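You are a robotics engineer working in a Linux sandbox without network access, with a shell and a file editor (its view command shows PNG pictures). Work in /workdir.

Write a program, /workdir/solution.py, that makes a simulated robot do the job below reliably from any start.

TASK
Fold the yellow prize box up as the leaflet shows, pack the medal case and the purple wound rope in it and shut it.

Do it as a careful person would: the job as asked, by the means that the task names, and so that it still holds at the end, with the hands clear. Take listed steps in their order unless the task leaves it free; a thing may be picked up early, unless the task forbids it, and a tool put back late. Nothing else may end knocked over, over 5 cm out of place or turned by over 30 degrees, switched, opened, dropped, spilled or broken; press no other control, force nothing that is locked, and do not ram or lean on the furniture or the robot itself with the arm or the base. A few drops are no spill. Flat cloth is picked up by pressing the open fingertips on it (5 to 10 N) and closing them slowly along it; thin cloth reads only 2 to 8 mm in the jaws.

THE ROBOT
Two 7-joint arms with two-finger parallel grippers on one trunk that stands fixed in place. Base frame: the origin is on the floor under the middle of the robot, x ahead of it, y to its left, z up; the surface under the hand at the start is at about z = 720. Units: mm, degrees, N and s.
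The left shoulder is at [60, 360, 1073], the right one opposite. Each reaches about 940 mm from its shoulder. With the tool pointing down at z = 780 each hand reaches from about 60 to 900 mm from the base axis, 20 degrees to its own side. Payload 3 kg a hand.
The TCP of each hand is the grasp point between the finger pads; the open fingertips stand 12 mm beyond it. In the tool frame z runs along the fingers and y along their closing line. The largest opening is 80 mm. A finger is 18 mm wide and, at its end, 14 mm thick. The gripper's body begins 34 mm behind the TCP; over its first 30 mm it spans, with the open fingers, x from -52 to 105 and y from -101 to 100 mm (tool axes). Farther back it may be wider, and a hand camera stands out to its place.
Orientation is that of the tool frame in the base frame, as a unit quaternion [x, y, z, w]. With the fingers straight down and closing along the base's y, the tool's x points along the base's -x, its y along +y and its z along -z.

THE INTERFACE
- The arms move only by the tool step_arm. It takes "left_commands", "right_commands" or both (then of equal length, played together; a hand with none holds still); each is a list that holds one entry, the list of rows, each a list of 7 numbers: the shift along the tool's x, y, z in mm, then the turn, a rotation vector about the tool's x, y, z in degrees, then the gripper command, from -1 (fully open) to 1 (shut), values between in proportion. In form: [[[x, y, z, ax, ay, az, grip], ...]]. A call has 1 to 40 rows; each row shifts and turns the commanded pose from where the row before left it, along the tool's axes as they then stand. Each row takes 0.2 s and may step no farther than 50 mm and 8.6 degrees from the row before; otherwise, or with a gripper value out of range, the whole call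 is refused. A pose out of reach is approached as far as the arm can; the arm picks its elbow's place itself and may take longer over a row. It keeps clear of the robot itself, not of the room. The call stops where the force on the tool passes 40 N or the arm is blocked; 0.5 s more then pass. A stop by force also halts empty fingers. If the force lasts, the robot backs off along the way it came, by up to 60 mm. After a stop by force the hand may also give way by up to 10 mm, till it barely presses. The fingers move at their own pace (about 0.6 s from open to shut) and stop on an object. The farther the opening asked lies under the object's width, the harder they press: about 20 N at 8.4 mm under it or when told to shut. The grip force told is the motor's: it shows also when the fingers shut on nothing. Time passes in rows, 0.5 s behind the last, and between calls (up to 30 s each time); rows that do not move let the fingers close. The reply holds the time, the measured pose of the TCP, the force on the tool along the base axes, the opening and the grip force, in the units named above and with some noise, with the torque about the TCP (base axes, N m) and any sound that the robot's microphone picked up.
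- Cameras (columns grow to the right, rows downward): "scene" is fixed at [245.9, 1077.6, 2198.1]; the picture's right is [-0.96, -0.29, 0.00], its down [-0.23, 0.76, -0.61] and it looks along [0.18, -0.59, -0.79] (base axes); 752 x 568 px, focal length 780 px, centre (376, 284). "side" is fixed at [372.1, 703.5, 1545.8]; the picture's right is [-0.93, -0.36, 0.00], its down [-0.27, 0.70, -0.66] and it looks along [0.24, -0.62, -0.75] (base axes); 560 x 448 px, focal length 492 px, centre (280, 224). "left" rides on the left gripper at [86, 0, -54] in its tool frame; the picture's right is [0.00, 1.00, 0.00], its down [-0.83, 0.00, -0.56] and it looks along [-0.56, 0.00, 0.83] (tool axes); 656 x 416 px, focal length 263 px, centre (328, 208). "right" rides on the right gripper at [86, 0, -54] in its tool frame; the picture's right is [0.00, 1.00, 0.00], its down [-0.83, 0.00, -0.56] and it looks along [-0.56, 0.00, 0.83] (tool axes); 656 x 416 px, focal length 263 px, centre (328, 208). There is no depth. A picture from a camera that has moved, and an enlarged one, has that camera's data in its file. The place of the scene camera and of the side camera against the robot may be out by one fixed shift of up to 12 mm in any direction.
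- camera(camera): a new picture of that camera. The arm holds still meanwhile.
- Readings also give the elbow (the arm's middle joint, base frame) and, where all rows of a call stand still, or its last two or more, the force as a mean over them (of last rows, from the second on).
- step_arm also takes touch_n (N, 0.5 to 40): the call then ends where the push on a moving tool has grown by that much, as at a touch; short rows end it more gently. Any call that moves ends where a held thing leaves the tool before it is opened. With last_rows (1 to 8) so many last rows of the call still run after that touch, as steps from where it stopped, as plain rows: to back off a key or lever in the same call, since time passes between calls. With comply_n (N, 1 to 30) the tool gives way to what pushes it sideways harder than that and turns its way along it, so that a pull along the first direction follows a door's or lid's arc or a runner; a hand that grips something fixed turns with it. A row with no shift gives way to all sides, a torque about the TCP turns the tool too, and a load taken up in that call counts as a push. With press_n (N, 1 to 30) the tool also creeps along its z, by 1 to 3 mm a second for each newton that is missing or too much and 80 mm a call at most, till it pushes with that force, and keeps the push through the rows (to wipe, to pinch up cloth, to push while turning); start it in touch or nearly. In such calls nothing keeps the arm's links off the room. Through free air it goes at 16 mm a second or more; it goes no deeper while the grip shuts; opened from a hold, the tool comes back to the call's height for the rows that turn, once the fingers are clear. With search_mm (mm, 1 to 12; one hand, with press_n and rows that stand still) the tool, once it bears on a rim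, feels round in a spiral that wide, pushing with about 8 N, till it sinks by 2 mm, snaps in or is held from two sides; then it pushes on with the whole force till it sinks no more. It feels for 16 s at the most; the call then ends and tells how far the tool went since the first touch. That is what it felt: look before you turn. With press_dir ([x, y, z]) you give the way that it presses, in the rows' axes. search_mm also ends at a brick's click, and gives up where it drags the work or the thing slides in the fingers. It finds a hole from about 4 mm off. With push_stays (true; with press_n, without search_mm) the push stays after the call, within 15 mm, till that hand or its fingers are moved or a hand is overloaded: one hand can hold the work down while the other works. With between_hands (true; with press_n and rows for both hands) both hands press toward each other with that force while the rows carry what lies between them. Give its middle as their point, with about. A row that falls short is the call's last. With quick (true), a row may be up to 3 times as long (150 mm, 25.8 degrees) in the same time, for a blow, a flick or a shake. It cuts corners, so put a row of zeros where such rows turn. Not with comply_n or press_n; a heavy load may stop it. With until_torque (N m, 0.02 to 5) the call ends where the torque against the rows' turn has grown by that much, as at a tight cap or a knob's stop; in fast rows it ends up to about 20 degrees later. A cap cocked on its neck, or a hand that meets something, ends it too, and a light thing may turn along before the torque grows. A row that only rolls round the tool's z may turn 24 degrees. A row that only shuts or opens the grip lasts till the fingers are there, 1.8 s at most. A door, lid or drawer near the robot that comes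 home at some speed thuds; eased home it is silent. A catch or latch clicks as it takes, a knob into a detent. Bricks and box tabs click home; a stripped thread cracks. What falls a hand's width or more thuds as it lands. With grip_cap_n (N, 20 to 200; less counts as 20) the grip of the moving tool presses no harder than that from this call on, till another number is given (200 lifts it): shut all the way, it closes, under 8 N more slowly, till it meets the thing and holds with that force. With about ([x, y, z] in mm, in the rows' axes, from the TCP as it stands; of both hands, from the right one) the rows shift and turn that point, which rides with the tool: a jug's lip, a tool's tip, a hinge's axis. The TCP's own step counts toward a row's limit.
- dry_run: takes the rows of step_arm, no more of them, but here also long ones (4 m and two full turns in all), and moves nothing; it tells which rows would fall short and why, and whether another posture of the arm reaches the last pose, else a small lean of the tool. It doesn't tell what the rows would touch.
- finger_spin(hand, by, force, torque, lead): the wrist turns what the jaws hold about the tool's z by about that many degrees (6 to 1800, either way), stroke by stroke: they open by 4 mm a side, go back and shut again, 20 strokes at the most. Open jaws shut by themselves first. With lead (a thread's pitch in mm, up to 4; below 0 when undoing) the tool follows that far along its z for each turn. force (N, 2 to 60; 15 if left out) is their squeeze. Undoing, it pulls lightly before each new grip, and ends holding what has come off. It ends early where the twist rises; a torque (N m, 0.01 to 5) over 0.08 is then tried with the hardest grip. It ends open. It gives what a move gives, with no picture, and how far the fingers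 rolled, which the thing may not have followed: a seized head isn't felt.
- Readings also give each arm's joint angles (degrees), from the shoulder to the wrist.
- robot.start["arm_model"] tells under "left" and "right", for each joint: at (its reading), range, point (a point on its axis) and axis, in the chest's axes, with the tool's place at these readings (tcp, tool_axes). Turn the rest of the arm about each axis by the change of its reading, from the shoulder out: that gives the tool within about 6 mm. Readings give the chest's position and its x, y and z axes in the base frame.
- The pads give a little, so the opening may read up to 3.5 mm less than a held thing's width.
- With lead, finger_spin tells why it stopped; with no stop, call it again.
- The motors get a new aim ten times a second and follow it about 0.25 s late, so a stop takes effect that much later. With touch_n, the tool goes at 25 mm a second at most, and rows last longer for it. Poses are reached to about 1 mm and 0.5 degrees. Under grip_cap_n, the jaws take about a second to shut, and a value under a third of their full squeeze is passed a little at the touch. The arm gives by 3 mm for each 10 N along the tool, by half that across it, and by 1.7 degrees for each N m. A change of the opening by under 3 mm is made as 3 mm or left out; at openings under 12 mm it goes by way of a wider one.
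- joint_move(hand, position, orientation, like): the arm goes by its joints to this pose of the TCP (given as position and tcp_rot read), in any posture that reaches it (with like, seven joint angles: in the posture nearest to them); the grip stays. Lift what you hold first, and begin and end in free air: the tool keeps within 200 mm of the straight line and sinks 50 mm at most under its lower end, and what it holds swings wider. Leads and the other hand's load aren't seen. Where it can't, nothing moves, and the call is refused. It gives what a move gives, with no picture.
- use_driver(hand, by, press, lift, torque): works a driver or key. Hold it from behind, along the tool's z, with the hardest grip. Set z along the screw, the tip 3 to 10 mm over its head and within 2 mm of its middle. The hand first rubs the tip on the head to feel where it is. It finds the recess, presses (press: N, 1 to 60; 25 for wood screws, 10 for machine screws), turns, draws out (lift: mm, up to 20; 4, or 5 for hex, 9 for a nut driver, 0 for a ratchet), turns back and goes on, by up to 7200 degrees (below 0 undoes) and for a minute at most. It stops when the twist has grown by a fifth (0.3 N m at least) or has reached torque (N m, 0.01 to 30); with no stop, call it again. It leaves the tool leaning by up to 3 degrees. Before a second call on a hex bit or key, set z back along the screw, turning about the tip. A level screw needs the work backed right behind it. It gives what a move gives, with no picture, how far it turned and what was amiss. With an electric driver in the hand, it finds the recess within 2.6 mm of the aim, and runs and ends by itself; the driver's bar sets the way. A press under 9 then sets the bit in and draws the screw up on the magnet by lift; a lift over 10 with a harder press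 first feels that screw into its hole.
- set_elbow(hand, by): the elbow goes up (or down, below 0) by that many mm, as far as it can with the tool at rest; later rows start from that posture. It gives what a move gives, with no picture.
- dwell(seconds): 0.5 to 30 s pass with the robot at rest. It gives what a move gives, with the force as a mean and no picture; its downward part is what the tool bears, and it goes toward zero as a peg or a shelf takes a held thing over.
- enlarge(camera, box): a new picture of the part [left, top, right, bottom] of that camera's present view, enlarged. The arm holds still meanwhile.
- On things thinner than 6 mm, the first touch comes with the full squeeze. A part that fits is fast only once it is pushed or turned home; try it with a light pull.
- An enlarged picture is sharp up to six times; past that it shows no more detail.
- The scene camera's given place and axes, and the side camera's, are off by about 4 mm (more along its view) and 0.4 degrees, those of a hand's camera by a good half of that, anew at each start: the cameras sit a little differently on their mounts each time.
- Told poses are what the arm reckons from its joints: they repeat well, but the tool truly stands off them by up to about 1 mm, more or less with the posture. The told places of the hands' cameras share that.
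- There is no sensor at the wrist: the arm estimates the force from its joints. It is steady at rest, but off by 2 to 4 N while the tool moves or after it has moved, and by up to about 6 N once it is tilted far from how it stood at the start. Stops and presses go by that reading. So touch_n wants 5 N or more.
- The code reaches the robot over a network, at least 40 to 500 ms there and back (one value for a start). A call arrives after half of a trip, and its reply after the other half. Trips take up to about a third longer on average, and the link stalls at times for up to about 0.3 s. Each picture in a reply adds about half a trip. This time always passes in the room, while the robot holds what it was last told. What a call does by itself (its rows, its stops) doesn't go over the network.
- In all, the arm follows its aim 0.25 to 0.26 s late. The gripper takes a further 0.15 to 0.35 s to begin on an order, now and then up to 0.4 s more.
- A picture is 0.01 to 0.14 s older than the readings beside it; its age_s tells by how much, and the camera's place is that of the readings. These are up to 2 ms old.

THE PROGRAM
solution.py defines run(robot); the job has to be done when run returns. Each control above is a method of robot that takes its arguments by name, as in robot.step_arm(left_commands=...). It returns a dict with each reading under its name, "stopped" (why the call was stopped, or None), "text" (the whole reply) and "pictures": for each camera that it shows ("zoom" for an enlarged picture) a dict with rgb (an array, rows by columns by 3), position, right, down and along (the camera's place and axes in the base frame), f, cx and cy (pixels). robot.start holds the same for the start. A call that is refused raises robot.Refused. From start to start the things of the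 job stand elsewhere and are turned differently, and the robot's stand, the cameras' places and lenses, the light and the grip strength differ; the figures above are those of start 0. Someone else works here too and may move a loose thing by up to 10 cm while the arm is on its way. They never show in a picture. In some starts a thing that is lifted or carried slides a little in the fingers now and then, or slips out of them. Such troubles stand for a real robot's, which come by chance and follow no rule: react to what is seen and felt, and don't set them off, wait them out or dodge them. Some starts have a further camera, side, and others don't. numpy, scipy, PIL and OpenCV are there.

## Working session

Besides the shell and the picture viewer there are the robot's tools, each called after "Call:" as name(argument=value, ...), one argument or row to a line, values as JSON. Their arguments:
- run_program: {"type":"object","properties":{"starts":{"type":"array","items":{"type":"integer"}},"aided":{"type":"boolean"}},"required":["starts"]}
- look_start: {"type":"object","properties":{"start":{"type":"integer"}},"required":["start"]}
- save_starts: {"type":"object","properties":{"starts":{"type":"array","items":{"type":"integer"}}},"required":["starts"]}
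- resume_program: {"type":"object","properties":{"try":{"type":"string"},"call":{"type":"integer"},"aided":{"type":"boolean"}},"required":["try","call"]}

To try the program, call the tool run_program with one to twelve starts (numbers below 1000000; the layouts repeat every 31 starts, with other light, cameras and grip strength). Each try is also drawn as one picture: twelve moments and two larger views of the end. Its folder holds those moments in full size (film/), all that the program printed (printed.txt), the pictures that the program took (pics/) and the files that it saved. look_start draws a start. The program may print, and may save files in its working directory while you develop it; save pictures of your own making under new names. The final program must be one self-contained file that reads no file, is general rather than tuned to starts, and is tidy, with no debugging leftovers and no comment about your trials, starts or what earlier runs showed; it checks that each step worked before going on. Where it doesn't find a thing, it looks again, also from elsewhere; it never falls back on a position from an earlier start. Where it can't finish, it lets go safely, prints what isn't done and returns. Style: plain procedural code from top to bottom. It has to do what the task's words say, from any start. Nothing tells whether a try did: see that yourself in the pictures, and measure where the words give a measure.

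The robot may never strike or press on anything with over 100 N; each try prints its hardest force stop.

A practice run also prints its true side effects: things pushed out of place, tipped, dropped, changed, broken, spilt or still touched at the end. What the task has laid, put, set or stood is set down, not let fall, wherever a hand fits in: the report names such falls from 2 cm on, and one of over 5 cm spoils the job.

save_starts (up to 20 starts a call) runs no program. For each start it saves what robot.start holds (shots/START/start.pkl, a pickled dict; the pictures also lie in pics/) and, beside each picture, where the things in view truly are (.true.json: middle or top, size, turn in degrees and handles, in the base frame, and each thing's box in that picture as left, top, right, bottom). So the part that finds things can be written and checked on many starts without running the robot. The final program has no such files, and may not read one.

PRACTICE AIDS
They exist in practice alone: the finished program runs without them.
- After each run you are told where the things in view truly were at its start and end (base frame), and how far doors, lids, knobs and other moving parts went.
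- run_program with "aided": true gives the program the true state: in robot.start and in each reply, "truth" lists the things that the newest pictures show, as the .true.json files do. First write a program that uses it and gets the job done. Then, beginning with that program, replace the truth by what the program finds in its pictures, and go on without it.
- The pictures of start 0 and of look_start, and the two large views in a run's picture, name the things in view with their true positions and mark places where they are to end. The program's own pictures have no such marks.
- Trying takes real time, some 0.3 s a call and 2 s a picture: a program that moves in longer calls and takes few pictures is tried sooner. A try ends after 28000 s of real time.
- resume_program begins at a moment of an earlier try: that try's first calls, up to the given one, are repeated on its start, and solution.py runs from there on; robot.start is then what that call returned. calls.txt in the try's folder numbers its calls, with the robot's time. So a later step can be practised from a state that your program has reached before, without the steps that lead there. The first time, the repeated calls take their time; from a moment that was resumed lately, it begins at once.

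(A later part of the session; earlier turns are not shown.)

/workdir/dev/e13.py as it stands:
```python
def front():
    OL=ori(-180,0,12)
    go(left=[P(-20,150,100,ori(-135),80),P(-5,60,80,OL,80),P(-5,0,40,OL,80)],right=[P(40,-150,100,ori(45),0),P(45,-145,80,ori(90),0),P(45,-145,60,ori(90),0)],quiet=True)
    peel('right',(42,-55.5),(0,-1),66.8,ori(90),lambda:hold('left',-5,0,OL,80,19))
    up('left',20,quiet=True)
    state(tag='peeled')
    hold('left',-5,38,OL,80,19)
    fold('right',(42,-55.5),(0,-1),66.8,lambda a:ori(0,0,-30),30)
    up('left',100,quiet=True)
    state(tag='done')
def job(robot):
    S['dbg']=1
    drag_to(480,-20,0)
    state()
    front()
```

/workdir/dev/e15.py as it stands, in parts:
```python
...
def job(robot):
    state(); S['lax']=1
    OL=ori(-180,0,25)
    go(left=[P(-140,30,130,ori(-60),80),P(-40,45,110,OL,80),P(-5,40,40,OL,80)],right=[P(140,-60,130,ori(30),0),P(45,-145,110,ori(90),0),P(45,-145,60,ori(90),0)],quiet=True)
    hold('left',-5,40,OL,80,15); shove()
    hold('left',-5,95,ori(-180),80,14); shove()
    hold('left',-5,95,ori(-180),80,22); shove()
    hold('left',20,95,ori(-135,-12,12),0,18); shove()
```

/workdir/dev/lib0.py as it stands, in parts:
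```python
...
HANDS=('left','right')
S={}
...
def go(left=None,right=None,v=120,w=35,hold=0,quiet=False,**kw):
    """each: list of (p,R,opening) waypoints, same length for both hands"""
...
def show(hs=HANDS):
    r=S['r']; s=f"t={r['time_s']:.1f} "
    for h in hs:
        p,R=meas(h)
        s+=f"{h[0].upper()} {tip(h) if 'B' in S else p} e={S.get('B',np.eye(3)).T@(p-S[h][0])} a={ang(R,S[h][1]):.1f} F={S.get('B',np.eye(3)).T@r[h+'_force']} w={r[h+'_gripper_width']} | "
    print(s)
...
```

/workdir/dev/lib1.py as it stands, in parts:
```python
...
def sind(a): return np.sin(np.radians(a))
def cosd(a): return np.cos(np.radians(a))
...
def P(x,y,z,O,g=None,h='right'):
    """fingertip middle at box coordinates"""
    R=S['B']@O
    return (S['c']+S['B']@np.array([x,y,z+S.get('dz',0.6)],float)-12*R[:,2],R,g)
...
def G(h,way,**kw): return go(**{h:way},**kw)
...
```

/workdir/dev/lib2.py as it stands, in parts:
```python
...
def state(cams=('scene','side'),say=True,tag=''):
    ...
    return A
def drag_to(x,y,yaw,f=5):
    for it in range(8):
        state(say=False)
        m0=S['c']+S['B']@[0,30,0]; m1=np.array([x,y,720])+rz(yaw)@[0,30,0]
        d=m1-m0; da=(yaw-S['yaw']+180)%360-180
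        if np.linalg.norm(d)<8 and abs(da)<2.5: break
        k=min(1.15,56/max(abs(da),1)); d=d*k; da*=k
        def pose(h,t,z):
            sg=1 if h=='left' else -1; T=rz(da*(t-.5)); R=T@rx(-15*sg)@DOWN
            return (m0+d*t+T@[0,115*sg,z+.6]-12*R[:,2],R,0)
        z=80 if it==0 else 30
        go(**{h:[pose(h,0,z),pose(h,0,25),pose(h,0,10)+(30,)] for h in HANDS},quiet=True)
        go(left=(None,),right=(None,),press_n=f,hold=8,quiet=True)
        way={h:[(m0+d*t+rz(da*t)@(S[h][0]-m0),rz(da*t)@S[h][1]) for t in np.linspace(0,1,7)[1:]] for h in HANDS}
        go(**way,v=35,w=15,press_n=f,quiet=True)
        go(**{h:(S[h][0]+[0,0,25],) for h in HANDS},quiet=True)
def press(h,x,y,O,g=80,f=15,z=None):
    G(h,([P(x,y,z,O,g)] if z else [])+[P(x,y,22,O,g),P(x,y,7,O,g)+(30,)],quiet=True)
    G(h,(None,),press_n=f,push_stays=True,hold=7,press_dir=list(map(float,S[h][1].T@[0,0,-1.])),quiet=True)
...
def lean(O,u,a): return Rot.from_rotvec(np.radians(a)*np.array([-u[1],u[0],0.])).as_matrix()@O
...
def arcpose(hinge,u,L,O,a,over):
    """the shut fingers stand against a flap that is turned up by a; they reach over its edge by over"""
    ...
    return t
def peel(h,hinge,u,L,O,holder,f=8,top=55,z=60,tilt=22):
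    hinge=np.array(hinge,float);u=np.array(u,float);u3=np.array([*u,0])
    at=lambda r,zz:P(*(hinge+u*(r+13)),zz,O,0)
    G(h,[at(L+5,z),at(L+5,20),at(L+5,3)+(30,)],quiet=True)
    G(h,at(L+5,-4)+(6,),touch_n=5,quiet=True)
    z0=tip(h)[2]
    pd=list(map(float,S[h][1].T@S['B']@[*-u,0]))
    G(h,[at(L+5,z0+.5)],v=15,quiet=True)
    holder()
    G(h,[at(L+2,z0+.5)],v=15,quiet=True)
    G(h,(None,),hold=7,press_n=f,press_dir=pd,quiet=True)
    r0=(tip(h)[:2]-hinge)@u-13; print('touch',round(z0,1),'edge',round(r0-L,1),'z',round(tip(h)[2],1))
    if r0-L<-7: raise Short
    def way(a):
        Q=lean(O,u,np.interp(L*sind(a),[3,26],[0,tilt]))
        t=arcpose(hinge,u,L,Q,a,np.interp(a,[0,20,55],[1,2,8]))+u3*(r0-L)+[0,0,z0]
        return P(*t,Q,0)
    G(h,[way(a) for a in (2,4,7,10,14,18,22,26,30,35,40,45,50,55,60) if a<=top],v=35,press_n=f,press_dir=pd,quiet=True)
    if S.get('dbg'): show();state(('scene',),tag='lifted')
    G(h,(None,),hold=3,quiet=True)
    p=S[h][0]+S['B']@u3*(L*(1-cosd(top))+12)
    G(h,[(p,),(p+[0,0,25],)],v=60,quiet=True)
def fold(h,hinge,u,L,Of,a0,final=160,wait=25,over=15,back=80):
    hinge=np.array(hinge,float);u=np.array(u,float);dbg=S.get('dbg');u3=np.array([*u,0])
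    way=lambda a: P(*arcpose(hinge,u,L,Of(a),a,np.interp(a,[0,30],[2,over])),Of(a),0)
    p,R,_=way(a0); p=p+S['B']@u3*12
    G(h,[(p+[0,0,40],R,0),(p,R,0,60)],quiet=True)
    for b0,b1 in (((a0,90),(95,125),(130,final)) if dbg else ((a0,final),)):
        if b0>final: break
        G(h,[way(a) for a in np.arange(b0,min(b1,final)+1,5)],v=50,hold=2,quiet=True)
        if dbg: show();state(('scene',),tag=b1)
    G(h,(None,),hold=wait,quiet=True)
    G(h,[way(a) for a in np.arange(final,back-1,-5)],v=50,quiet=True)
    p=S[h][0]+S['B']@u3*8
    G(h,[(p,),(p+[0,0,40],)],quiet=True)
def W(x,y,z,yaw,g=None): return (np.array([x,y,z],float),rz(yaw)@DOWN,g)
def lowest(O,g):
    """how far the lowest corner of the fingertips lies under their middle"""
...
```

Call:
resume_program(
  try="runs/022_start18",
  call=20,
  aided=true,
)

```text
start 18: the program ran to its end; ended at 44 s after 7 calls; force stops 1, the hardest at 40 N; side effects: prize box front is still touched; prize box back is still touched; prize box lid is still touched; picture: runs/033_start18/film.png
truly, at the start (base frame, mm): yellow prize box middle [506.0, 49.0, 721.0], turned -82.0 degrees; medal case middle [592.0, -296.0, 728.0], turned 169.0 degrees; yellow prize box inside top [510.0, 50.0, 723.0], turned -82.0 degrees; purple wound rope middle [644.0, 465.0, 736.0], turned -83.0 degrees; yellow prize box right inner wall middle [534.0, -159.0, 721.0], turned to 0.0 degrees (shut 90.0, open 0.0); yellow prize box right wall top middle [529.0, -123.0, 721.0], turned to 0.0 degrees (shut 90.0, open 0.0); yellow prize box right outer wall middle [524.0, -86.0, 721.0], turned to -0.0 degrees (shut 90.0, open 0.0); yellow prize box right front ear middle [436.0, -86.0, 721.0], turned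 to -0.0 degrees (shut 90.0, open 0.0); yellow prize box right back ear middle [609.0, -63.0, 721.0], turned to 0.0 degrees (shut 90.0, open 0.0); yellow prize box left inner wall middle [479.0, 258.0, 721.0], turned to 0.0 degrees (shut 90.0, open 0.0); yellow prize box left wall top middle [484.0, 222.0, 721.0], turned to 0.0 degrees (shut 90.0, open 0.0); yellow prize box right lid wing middle [696.0, -43.0, 721.0], turned to 0.0 degrees (shut 90.0, open 0.0); yellow prize box left back ear middle [577.0, 184.0, 721.0], turned to 0.0 degrees (shut 90.0, open 0.0); yellow prize box left outer wall middle [488.0, 185.0, 721.0], turned to -0.0 degrees (shut 90.0, open 0.0); yellow prize box front wall middle [418.0, 38.0, 721.0], turned to 0.0 degrees (shut 90.0, open 0.0); yellow prize box left lid wing middle [666.0, 188.0, 721.0], turned to 0.0 degrees (shut 90.0, open 0.0)
truly, at the end (base frame, mm): yellow prize box middle [474.0, -15.0, 722.0], turned -17.0 degrees; medal case middle [592.0, -296.0, 728.0], turned 169.0 degrees; yellow prize box inside top [475.0, -11.0, 723.0], turned -17.0 degrees; purple wound rope middle [644.0, 465.0, 736.0], turned -83.0 degrees; yellow prize box right front ear middle [568.0, -135.0, 722.0], turned to 0.1 degrees (shut 90.0, open 0.0); yellow prize box left back ear middle [380.0, 105.0, 722.0], turned to 0.2 degrees (shut 90.0, open 0.0); yellow prize box front wall middle [448.0, -100.0, 721.0], turned to 0.0 degrees (shut 90.0, open 0.0); yellow prize box left lid wing middle [413.0, 187.0, 722.0], turned to 0.2 degrees (shut 90.0, open 0.0); yellow prize box back wall middle [499.0, 70.0, 722.0], turned to -0.1 degrees (shut 90.0, open 0.0); yellow prize box lid middle [525.0, 154.0, 722.0], turned to 0.1 degrees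 (shut 90.0, open 0.0); yellow prize box right outer wall middle [605.0, -55.0, 722.0], turned to 0.0 degrees (shut 90.0, open 0.0); yellow prize box right wall top middle [640.0, -66.0, 722.0], turned to 0.5 degrees (shut 90.0, open 0.0); yellow prize box left outer wall middle [342.0, 24.0, 722.0], turned to -0.0 degrees (shut 90.0, open 0.0); yellow prize box left wall top middle [307.0, 35.0, 722.0], turned to 0.4 degrees (shut 90.0, open 0.0); yellow prize box right inner wall middle [675.0, -76.0, 722.0], turned to -0.0 degrees (shut 90.0, open 0.0); yellow prize box tuck flap middle [549.0, 234.0, 722.0], turned to 0.2 degrees (shut 90.0, open 0.0)
truly, parts that move: yellow prize box right inner wall turns from 90 (shut) to 0 (open) degrees: 0 at the start, 0 to 0 on the way, -0 at the end; yellow prize box right wall top turns from 90 (shut) to 0 (open) degrees: 0 at the start, 0 to 0.6 on the way, 0.5 at the end; yellow prize box right outer wall turns from 90 (shut) to 0 (open) degrees: -0 at the start, -0 to -0 on the way, 0 at the end; yellow prize box right front ear turns from 90 (shut) to 0 (open) degrees: -0 at the start, -0 to 0.1 on the way, 0.1 at the end; yellow prize box right back ear turns from 90 (shut) to 0 (open) degrees: 0 at the start, 0 to 0.1 on the way, 0.1 at the end; yellow prize box left inner wall turns from 90 (shut) to 0 (open) degrees: 0 at the start, 0 to 0 on the way, -0 at the end; yellow prize box left wall top turns from 90 (shut) to 0 (open) degrees: 0 at the start, 0 to 0.5 on the way, 0.4 at the end; yellow prize box right lid wing turns from 90 (shut) to 0 (open) degrees: 0 at the start, 0 to 0 on the way, 0 at the end
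STOP stopped in row 22 (right hand): the force on the tool passed
 [FAILED] t=43 box [473.7 -15.3] -16.8 tilt 0
```

```bash
cd /workdir && python3 - <<'EOF'
s=open('dev/lib2.py').read()
s=s.replace("""        go(left=(None,),right=(None,),press_n=f,hold=8,quiet=True)
        way={h:[(m0""","""        S['lax']=1
        go(left=(None,),right=(None,),press_n=f,hold=8,quiet=True)
        way={h:[(m0""").replace("""        go(**{h:(S[h][0]+[0,0,25],) for h in HANDS},quiet=True)
def press(""","""        go(**{h:(S[h][0]+[0,0,25],) for h in HANDS},quiet=True)
        S['lax']=0
def press(""").replace("def drag_to(x,y,yaw,f=5)","def drag_to(x,y,yaw,f=4)")
open('dev/lib2.py','w').write(s)
EOF
./m dev/e13.py
```

```text
(no output)
```

Call:
resume_program(
  try="runs/022_start18",
  call=20,
  aided=true,
)

```text
start 18: the program ran to its end; ended at 133 s after 62 calls; force stops 1, the hardest at 40 N; side effects: none; picture: runs/034_start18/film.png
truly, at the start (base frame, mm): yellow prize box middle [506.0, 49.0, 721.0], turned -82.0 degrees; medal case middle [592.0, -296.0, 728.0], turned 169.0 degrees; yellow prize box inside top [510.0, 50.0, 723.0], turned -82.0 degrees; purple wound rope middle [644.0, 465.0, 736.0], turned -83.0 degrees; yellow prize box right inner wall middle [534.0, -159.0, 721.0], turned to 0.0 degrees (shut 90.0, open 0.0); yellow prize box right wall top middle [529.0, -123.0, 721.0], turned to 0.0 degrees (shut 90.0, open 0.0); yellow prize box right outer wall middle [524.0, -86.0, 721.0], turned to -0.0 degrees (shut 90.0, open 0.0); yellow prize box right front ear middle [436.0, -86.0, 721.0], turned to -0.0 degrees (shut 90.0, open 0.0); yellow prize box right back ear middle [609.0, -63.0, 721.0], turned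 to 0.0 degrees (shut 90.0, open 0.0); yellow prize box left inner wall middle [479.0, 258.0, 721.0], turned to 0.0 degrees (shut 90.0, open 0.0); yellow prize box left wall top middle [484.0, 222.0, 721.0], turned to 0.0 degrees (shut 90.0, open 0.0); yellow prize box right lid wing middle [696.0, -43.0, 721.0], turned to 0.0 degrees (shut 90.0, open 0.0); yellow prize box left back ear middle [577.0, 184.0, 721.0], turned to 0.0 degrees (shut 90.0, open 0.0); yellow prize box left outer wall middle [488.0, 185.0, 721.0], turned to -0.0 degrees (shut 90.0, open 0.0); yellow prize box front wall middle [418.0, 38.0, 721.0], turned to 0.0 degrees (shut 90.0, open 0.0); yellow prize box left lid wing middle [666.0, 188.0, 721.0], turned to 0.0 degrees (shut 90.0, open 0.0)
truly, at the end (base frame, mm): yellow prize box middle [477.0, -16.0, 721.0], turned -1.0 degrees; medal case middle [592.0, -296.0, 728.0], turned 169.0 degrees; yellow prize box inside top [477.0, -12.0, 723.0], turned -1.0 degrees; purple wound rope middle [644.0, 465.0, 736.0], turned -83.0 degrees; yellow prize box front wall middle [476.0, -104.0, 729.0], turned to 13.3 degrees (shut 90.0, open 0.0); yellow prize box right front ear middle [600.0, -105.0, 729.0], turned to 0.1 degrees (shut 90.0, open 0.0); yellow prize box back wall middle [479.0, 73.0, 722.0], turned to 0.0 degrees (shut 90.0, open 0.0); yellow prize box right outer wall middle [614.0, -18.0, 722.0], turned to 0.0 degrees (shut 90.0, open 0.0); yellow prize box left back ear middle [354.0, 74.0, 722.0], turned to 0.3 degrees (shut 90.0, open 0.0); yellow prize box left outer wall middle [340.0, -14.0, 722.0], turned to 0.1 degrees (shut 90.0, open 0.0); yellow prize box lid middle [480.0, 161.0, 722.0], turned to -0.0 degrees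 (shut 90.0, open 0.0); yellow prize box right back ear middle [603.0, 70.0, 722.0], turned to 0.2 degrees (shut 90.0, open 0.0); yellow prize box right wall top middle [651.0, -19.0, 722.0], turned to 0.5 degrees (shut 90.0, open 0.0); yellow prize box left front ear middle [351.0, -101.0, 729.0], turned to 0.2 degrees (shut 90.0, open 0.0); yellow prize box left wall top middle [303.0, -13.0, 722.0], turned to 0.4 degrees (shut 90.0, open 0.0); yellow prize box left lid wing middle [363.0, 162.0, 722.0], turned to 0.3 degrees (shut 90.0, open 0.0)
truly, parts that move: yellow prize box right inner wall turns from 90 (shut) to 0 (open) degrees: 0 at the start, 0 to 0 on the way, -0 at the end; yellow prize box right wall top turns from 90 (shut) to 0 (open) degrees: 0 at the start, 0 to 0.6 on the way, 0.5 at the end; yellow prize box right outer wall turns from 90 (shut) to 0 (open) degrees: -0 at the start, -0 to -0 on the way, 0 at the end; yellow prize box right front ear turns from 90 (shut) to 0 (open) degrees: -0 at the start, -0 to 0.1 on the way, 0.1 at the end; yellow prize box right back ear turns from 90 (shut) to 0 (open) degrees: 0 at the start, 0 to 0.2 on the way, 0.2 at the end; yellow prize box left inner wall turns from 90 (shut) to 0 (open) degrees: 0 at the start, 0 to 0 on the way, -0 at the end; yellow prize box left wall top turns from 90 (shut) to 0 (open) degrees: 0 at the start, 0 to 0.5 on the way, 0.4 at the end; yellow prize box right lid wing turns from 90 (shut) to 0 (open) degrees: 0 at the start, 0 to 0.2 on the way, 0.2 at the end
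STOP stopped in row 8 (right hand): the force on the tool passed 
 [] t=75 box [476.  -20.2] -1.8 tilt 0 
hold [-4.3 -0.8  4.9] [-2.3, 1.4, 10.0]
touch 0.0 edge -2.5 z 0.6
t=97.4 L [-3.6  1.1  5. ] e=[1.4 1.1 5.9] a=0.3 F=[-1.6  6.2 13.4] w=79.8 | R [  42.2 -115.3   38.9] e=[0. 0. 0.] a=0.0 F=[ 2.6 -8.7  1.8] w=0.0 | 
 [lifted] t=97 box [476.3 -17.1] -1.2 tilt 0 front=40
 [peeled] t=102 box [476.3 -17.9] -1.4 tilt 0 front=17
hold [-4.5 37.5  4.8] [-4.3, 3.6, 11.8]
t=114.1 L [-2.9 38.9  5. ] e=[2.  0.9 5.9] a=0.4 F=[ 0.8  5.8 11. ] w=79.8 | R [ 41.1 -59.6  46.5] e=[-0.8  4.1 -1.5] a=0.5 F=[1.9 0.  0.3] w=0.0 | 
 [90] t=114 box [477.7 -15.5] -0.9 tilt 0 front=13
t=116.8 L [-4.  36.5  5. ] e=[2.  0.9 5.9] a=0.4 F=[ 0.7  5.6 10.8] w=79.8 | R [ 40.6 -29.7  39.2] e=[-1.4  3.7 -1.3] a=0.1 F=[ 1.6 -0.8 -0.2] w=0.0 | 
 [125] t=117 box [477.7 -15.6] -0.9 tilt 0 front=13
t=119.5 L [-4.1 36.5  5. ] e=[1.9 0.8 5.9] a=0.4 F=[ 0.8  5.5 10.9] w=79.8 | R [40.9  1.4 22.1] e=[-1.1  4.2 -1.3] a=0.5 F=[-1.1  0.3 -0.9] w=0.0 | 
 [160] t=120 box [477.6 -15.8] -0.8 tilt 0 front=13
 [done] t=133 box [477.1 -16. ] -0.9 tilt 0 front=13
```

```bash
cd /workdir && python3 - <<'EOF'
s=open('dev/lib2.py').read()
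a=s.index("    def way(a):\n        Q=lean");b=s.index('def W(')
s=s[:a]+'''    def way(a):
        Q=lean(O,u,np.interp(L*sind(a),[3,30],[0,tilt]))
        t=arcpose(hinge,u,L,Q,a,np.interp(a,[0,25,50],[1,2,8]))+u3*(r0-L)+[0,0,z0]
        return P(*t,Q,0)
    G(h,[way(a) for a in (2,4,7,10,14,18,22,26,30)],v=35,press_n=f,press_dir=pd,quiet=True)
    if S.get('dbg'): show();state(('scene',),tag='lifted')
    G(h,[way(a) for a in range(35,top+1,5)],v=50,hold=3,quiet=True)
    if S.get('dbg'): show();state(('scene',),tag='raised')
    if leave: G(h,[way(a) for a in range(top,29,-5)]+[(way(30)[0]+S['B']@u3*12,),(way(30)[0]+S['B']@u3*15+[0,0,25],)],v=80,quiet=True)
def fold(h,hinge,u,L,Of,a0=12,final=160,wait=25,over=15,back=80):
    hinge=np.array(hinge,float);u=np.array(u,float);dbg=S.get('dbg');u3=np.array([*u,0])
    way=lambda a: P(*arcpose(hinge,u,L,Of(a),a,min(over,L*sind(min(a,90))-5)),Of(a),0)
    if a0<30:
        p,R,_=way(a0); p=p+S['B']@u3*8
        G(h,[(p+[0,0,40],R,0),(p+[0,0,12],R,0),(p,R,0,30)],quiet=True)
    for b0,b1 in (((a0,90),(95,125),(130,final)) if dbg else ((a0,final),)):
        if b0>final: break
        G(h,[way(a) for a in [*np.arange(b0,min(b1,final),5),min(b1,final)]],v=50,hold=2,quiet=True)
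        if dbg: show();state(('scene',),tag=b1)
    G(h,(None,),hold=wait,quiet=True)
    G(h,[way(a) for a in np.arange(final,back-1,-5)],v=50,quiet=True)
    p=S[h][0]+S['B']@u3*8
    G(h,[(p,),(p+[0,0,40],)],quiet=True)
'''+s[b:]
s=s.replace("top=55,z=60,tilt=22):","top=60,z=60,tilt=22,leave=True):")
open('dev/lib2.py','w').write(s)
s=open('dev/e13.py').read()
s=s.replace("-30),30)","-30))").replace("    drag_to(480,-20,0)\n","").replace("-5,0,","-5,5,").replace(",80,19)",",80,21)")
open('dev/e13.py','w').write(s)
EOF
./m dev/e13.py; awk '$2>70 && $2<80' runs/034_start18/calls.txt
```

```text
48 72.5 s step_arm
49 74.3 s step_arm
50 75.4 s step_arm
51 75.5 s camera
52 75.8 s camera
53 76.0 s camera
54 76.3 s camera
```

Call:
resume_program(
  try="runs/034_start18",
  call=50,
  aided=true,
)

```text
start 18: the program ran to its end; ended at 113 s after 22 calls; force stops 2, the hardest at 40 N; side effects: prize box is still touched; picture: runs/035_start18/film.png
truly, at the start (base frame, mm): yellow prize box middle [506.0, 49.0, 721.0], turned -82.0 degrees; medal case middle [592.0, -296.0, 728.0], turned 169.0 degrees; yellow prize box inside top [510.0, 50.0, 723.0], turned -82.0 degrees; purple wound rope middle [644.0, 465.0, 736.0], turned -83.0 degrees; yellow prize box right inner wall middle [534.0, -159.0, 721.0], turned to 0.0 degrees (shut 90.0, open 0.0); yellow prize box right wall top middle [529.0, -123.0, 721.0], turned to 0.0 degrees (shut 90.0, open 0.0); yellow prize box right outer wall middle [524.0, -86.0, 721.0], turned to -0.0 degrees (shut 90.0, open 0.0); yellow prize box right front ear middle [436.0, -86.0, 721.0], turned to -0.0 degrees (shut 90.0, open 0.0); yellow prize box right back ear middle [609.0, -63.0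, 721.0], turned to 0.0 degrees (shut 90.0, open 0.0); yellow prize box left inner wall middle [479.0, 258.0, 721.0], turned to 0.0 degrees (shut 90.0, open 0.0); yellow prize box left wall top middle [484.0, 222.0, 721.0], turned to 0.0 degrees (shut 90.0, open 0.0); yellow prize box right lid wing middle [696.0, -43.0, 721.0], turned to 0.0 degrees (shut 90.0, open 0.0); yellow prize box left back ear middle [577.0, 184.0, 721.0], turned to 0.0 degrees (shut 90.0, open 0.0); yellow prize box left outer wall middle [488.0, 185.0, 721.0], turned to -0.0 degrees (shut 90.0, open 0.0); yellow prize box front wall middle [418.0, 38.0, 721.0], turned to 0.0 degrees (shut 90.0, open 0.0); yellow prize box left lid wing middle [666.0, 188.0, 721.0], turned to 0.0 degrees (shut 90.0, open 0.0)
truly, at the end (base frame, mm): yellow prize box middle [477.0, -14.0, 721.0], turned 0.0 degrees; medal case middle [592.0, -296.0, 728.0], turned 169.0 degrees; yellow prize box inside top [477.0, -10.0, 723.0], turned 0.0 degrees; purple wound rope middle [644.0, 465.0, 736.0], turned -83.0 degrees; yellow prize box back wall middle [477.0, 75.0, 722.0], turned to 0.0 degrees (shut 90.0, open 0.0); yellow prize box front wall middle [476.0, -103.0, 725.0], turned to 6.7 degrees (shut 90.0, open 0.0); yellow prize box right front ear middle [601.0, -102.0, 725.0], turned to 0.1 degrees (shut 90.0, open 0.0); yellow prize box left back ear middle [353.0, 74.0, 722.0], turned to 0.4 degrees (shut 90.0, open 0.0); yellow prize box left outer wall middle [340.0, -13.0, 722.0], turned to 0.0 degrees (shut 90.0, open 0.0); yellow prize box right back ear middle [602.0, 73.0, 722.0], turned to 0.2 degrees (shut 90.0, open 0.0); yellow prize box lid middle [478.0, 162.0, 722.0], turned to -0.0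 degrees (shut 90.0, open 0.0); yellow prize box right outer wall middle [614.0, -15.0, 722.0], turned to 0.0 degrees (shut 90.0, open 0.0); yellow prize box left front ear middle [352.0, -101.0, 725.0], turned to 0.2 degrees (shut 90.0, open 0.0); yellow prize box left wall top middle [303.0, -13.0, 722.0], turned to 0.3 degrees (shut 90.0, open 0.0); yellow prize box left lid wing middle [361.0, 163.0, 722.0], turned to 0.3 degrees (shut 90.0, open 0.0); yellow prize box right wall top middle [651.0, -15.0, 722.0], turned to 0.4 degrees (shut 90.0, open 0.0)
truly, parts that move: yellow prize box right inner wall turns from 90 (shut) to 0 (open) degrees: 0 at the start, 0 to 0 on the way, -0 at the end; yellow prize box right wall top turns from 90 (shut) to 0 (open) degrees: 0 at the start, 0 to 0.6 on the way, 0.4 at the end; yellow prize box right outer wall turns from 90 (shut) to 0 (open) degrees: -0 at the start, -0 to 0.1 on the way, 0 at the end; yellow prize box right front ear turns from 90 (shut) to 0 (open) degrees: -0 at the start, -0 to 0.1 on the way, 0.1 at the end; yellow prize box right back ear turns from 90 (shut) to 0 (open) degrees: 0 at the start, 0 to 0.2 on the way, 0.2 at the end; yellow prize box left inner wall turns from 90 (shut) to 0 (open) degrees: 0 at the start, 0 to 0 on the way, -0 at the end; yellow prize box left wall top turns from 90 (shut) to 0 (open) degrees: 0 at the start, 0 to 0.5 on the way, 0.3 at the end; yellow prize box right lid wing turns from 90 (shut) to 0 (open) degrees: 0 at the start, 0 to 0.2 on the way, 0.2 at the end
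 [] t=75 box [476.  -20.2] -1.8 tilt 0 
hold [-4.8  5.   4.8] [-5.0, 4.2, 14.0]
touch 0.1 edge -1.2 z 0.7
t=95.9 L [-4.5  5.5  4.9] e=[0.5 0.5 6.4] a=0.1 F=[-4.7  7.3 14.6] w=80.1 | R [  42.3 -126.2   25.4] e=[0. 0. 0.] a=0.0 F=[ 4.1 -8.  -2. ] w=0.0 | 
 [lifted] t=96 box [476.5 -18.6] -1.4 tilt 0 front=26
t=98.8 L [-4.3  3.8  4.9] e=[1.1 0.4 6.4] a=0.2 F=[-2.5  6.9 12.6] w=79.8 | R [ 40.1 -94.9  46.6] e=[-1.9  3.   0.2] a=0.2 F=[ 0.4  0.  -1.3] w=0.0 | 
 [raised] t=99 box [477.1 -18.3] -1.0 tilt 0 front=8
 [peeled] t=103 box [476.9 -18.4] -1.0 tilt 0 front=8
hold [-4.7 37.5  4.9] [-6.0, 3.5, 14.7]
STOP stopped in row 3 (left hand): the force on the tool passed i
 [FAILED] t=112 box [476.9 -14.1] -0.3 tilt 0 front=7
```

```bash
cd /workdir && python3 - <<'EOF'
s=open('dev/lib2.py').read()
a=s.index("    def way(a):\n        Q=lean");b=s.index('def fold(')
s=s[:a]+'''    def way(a):
        Q=lean(O,u,np.interp(L*sind(a),[2,14],[0,tilt]))
        t=arcpose(hinge,u,L,Q,a,1.4)+u3*(r0-L)+[0,0,z0+.5]
        return P(*t,Q,0)
    G(h,[way(a) for a in (2,4,7,10,14,18,22,26,30,35,40,45,50,55) if a<=top],v=35,press_n=f,press_dir=pd,hold=2,quiet=True)
    print('off',S['B'].T@(S[h][0]-way(top)[0]))
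    if S.get('dbg'): show();state(('scene',),tag='lifted')
    p=S[h][0]+S['B']@u3*(L*(1-cosd(top))+8)
    if leave: G(h,[(p,),(p+[0,0,25],)],v=60,quiet=True)
'''+s[b:]
s=s.replace("top=60,z=60,tilt=22,","top=50,z=60,tilt=12,")
open('dev/lib2.py','w').write(s)
EOF
./m dev/e13.py
```

```text
(no output)
```

Call:
resume_program(
  try="runs/034_start18",
  call=50,
  aided=true,
)

```text
start 18: the program ran to its end; ended at 132 s after 29 calls; force stops 0; side effects: none; picture: runs/036_start18/film.png
truly, at the start (base frame, mm): yellow prize box middle [506.0, 49.0, 721.0], turned -82.0 degrees; medal case middle [592.0, -296.0, 728.0], turned 169.0 degrees; yellow prize box inside top [510.0, 50.0, 723.0], turned -82.0 degrees; purple wound rope middle [644.0, 465.0, 736.0], turned -83.0 degrees; yellow prize box right inner wall middle [534.0, -159.0, 721.0], turned to 0.0 degrees (shut 90.0, open 0.0); yellow prize box right wall top middle [529.0, -123.0, 721.0], turned to 0.0 degrees (shut 90.0, open 0.0); yellow prize box right outer wall middle [524.0, -86.0, 721.0], turned to -0.0 degrees (shut 90.0, open 0.0); yellow prize box right front ear middle [436.0, -86.0, 721.0], turned to -0.0 degrees (shut 90.0, open 0.0); yellow prize box right back ear middle [609.0, -63.0, 721.0], turned to 0.0 degrees (shut 90.0, open 0.0); yellow prize box left inner wall middle [479.0, 258.0, 721.0], turned to 0.0 degrees (shut 90.0, open 0.0); yellow prize box left wall top middle [484.0, 222.0, 721.0], turned to 0.0 degrees (shut 90.0, open 0.0); yellow prize box right lid wing middle [696.0, -43.0, 721.0], turned to 0.0 degrees (shut 90.0, open 0.0); yellow prize box left back ear middle [577.0, 184.0, 721.0], turned to 0.0 degrees (shut 90.0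, open 0.0); yellow prize box left outer wall middle [488.0, 185.0, 721.0], turned to -0.0 degrees (shut 90.0, open 0.0); yellow prize box front wall middle [418.0, 38.0, 721.0], turned to 0.0 degrees (shut 90.0, open 0.0); yellow prize box left lid wing middle [666.0, 188.0, 721.0], turned to 0.0 degrees (shut 90.0, open 0.0)
truly, at the end (base frame, mm): yellow prize box middle [477.0, -20.0, 722.0], turned -2.0 degrees; medal case middle [592.0, -296.0, 728.0], turned 169.0 degrees; yellow prize box inside top [477.0, -16.0, 723.0], turned -2.0 degrees; purple wound rope middle [644.0, 465.0, 736.0], turned -83.0 degrees; yellow prize box front wall middle [475.0, -108.0, 723.0], turned to 2.6 degrees (shut 90.0, open 0.0); yellow prize box back wall middle [480.0, 69.0, 722.0], turned to 0.0 degrees (shut 90.0, open 0.0); yellow prize box right front ear middle [599.0, -111.0, 723.0], turned to 0.1 degrees (shut 90.0, open 0.0); yellow prize box right outer wall middle [614.0, -23.0, 722.0], turned to 0.0 degrees (shut 90.0, open 0.0); yellow prize box left back ear middle [355.0, 71.0, 722.0], turned to 0.3 degrees (shut 90.0, open 0.0); yellow prize box left outer wall middle [340.0, -16.0, 722.0], turned to 0.0 degrees (shut 90.0, open 0.0); yellow prize box lid middle [482.0, 157.0, 722.0], turned to -0.0 degrees (shut 90.0, open 0.0); yellow prize box right back ear middle [604.0, 64.0, 722.0], turned to 0.2 degrees (shut 90.0, open 0.0); yellow prize box right wall top middle [651.0, -24.0, 722.0], turned to 0.5 degrees (shut 90.0, open 0.0); yellow prize box left front ear middle [350.0, -104.0, 723.0], turned to 0.1 degrees (shut 90.0, open 0.0); yellow prize box left wall top middle [303.0, -15.0, 722.0], turned to 0.4 degrees (shut 90.0, open 0.0); yellow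 prize box left lid wing middle [365.0, 160.0, 722.0], turned to 0.3 degrees (shut 90.0, open 0.0)
truly, parts that move: yellow prize box right inner wall turns from 90 (shut) to 0 (open) degrees: 0 at the start, 0 to 0 on the way, -0 at the end; yellow prize box right wall top turns from 90 (shut) to 0 (open) degrees: 0 at the start, 0 to 0.5 on the way, 0.5 at the end; yellow prize box right outer wall turns from 90 (shut) to 0 (open) degrees: -0 at the start, -0 to -0 on the way, 0 at the end; yellow prize box right front ear turns from 90 (shut) to 0 (open) degrees: -0 at the start, -0 to 0.1 on the way, 0.1 at the end; yellow prize box right back ear turns from 90 (shut) to 0 (open) degrees: 0 at the start, 0 to 0.2 on the way, 0.2 at the end; yellow prize box left inner wall turns from 90 (shut) to 0 (open) degrees: 0 at the start, 0 to 0 on the way, 0 at the end; yellow prize box left wall top turns from 90 (shut) to 0 (open) degrees: 0 at the start, 0 to 0.4 on the way, 0.4 at the end; yellow prize box right lid wing turns from 90 (shut) to 0 (open) degrees: 0 at the start, 0 to 0.2 on the way, 0.2 at the end
 [] t=75 box [476.  -20.2] -1.8 tilt 0 
hold [-5.   5.   4.8] [-4.5, 4.5, 13.8]
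touch 0.1 edge -0.2 z 0.9
off [-0.4 14.8  2.8]
t=97.1 L [-4.3  5.   5. ] e=[ 0.7 -0.   6.5] a=0.2 F=[-3.2  4.7 13.7] w=79.8 | R [ 41.5 -96.9  51. ] e=[0. 0. 0.] a=0.0 F=[ 0.3  0.2 -0.5] w=0.0 | 
 [lifted] t=97 box [476.9 -19.7] -1.5 tilt 0 front=3
 [peeled] t=100 box [476.8 -19.9] -1.6 tilt 0 front=3
hold [-4.6 37.1  4.8] [-4.7, 2.8, 14.0]
t=113.0 L [-4.3 37.1  4.8] e=[ 0.6 -0.9  6.3] a=0.2 F=[-4.1  2.5 13.3] w=79.8 | R [ 41.6 -62.9  48.6] e=[-0.4  0.8  0.6] a=0.2 F=[0.1 0.5 1.4] w=0.0 | 
 [90] t=113 box [477.  -19.7] -1.5 tilt 0 front=3
t=115.7 L [-4.4 36.9  4.8] e=[ 0.7 -1.   6.3] a=0.2 F=[-3.7  2.3 13.1] w=79.8 | R [ 42.  -32.   40.5] e=[-0.1  1.4 -0. ] a=0.4 F=[ 1.   0.1 -1.8] w=0.0 | 
 [125] t=116 box [477. -20.] -1.6 tilt 0 front=3
t=118.5 L [-4.3 37.1  4.8] e=[ 0.8 -1.   6.3] a=0.2 F=[-3.7  2.3 13.2] w=79.8 | R [41.8 -2.1 23.6] e=[-0.2  0.6  0.2] a=0.3 F=[ 1.  -0.2 -0.3] w=0.0 | 
 [160] t=118 box [477.1 -20. ] -1.6 tilt 0 front=3
 [done] t=132 box [477.1 -19.7] -1.6 tilt 0 front=3
```

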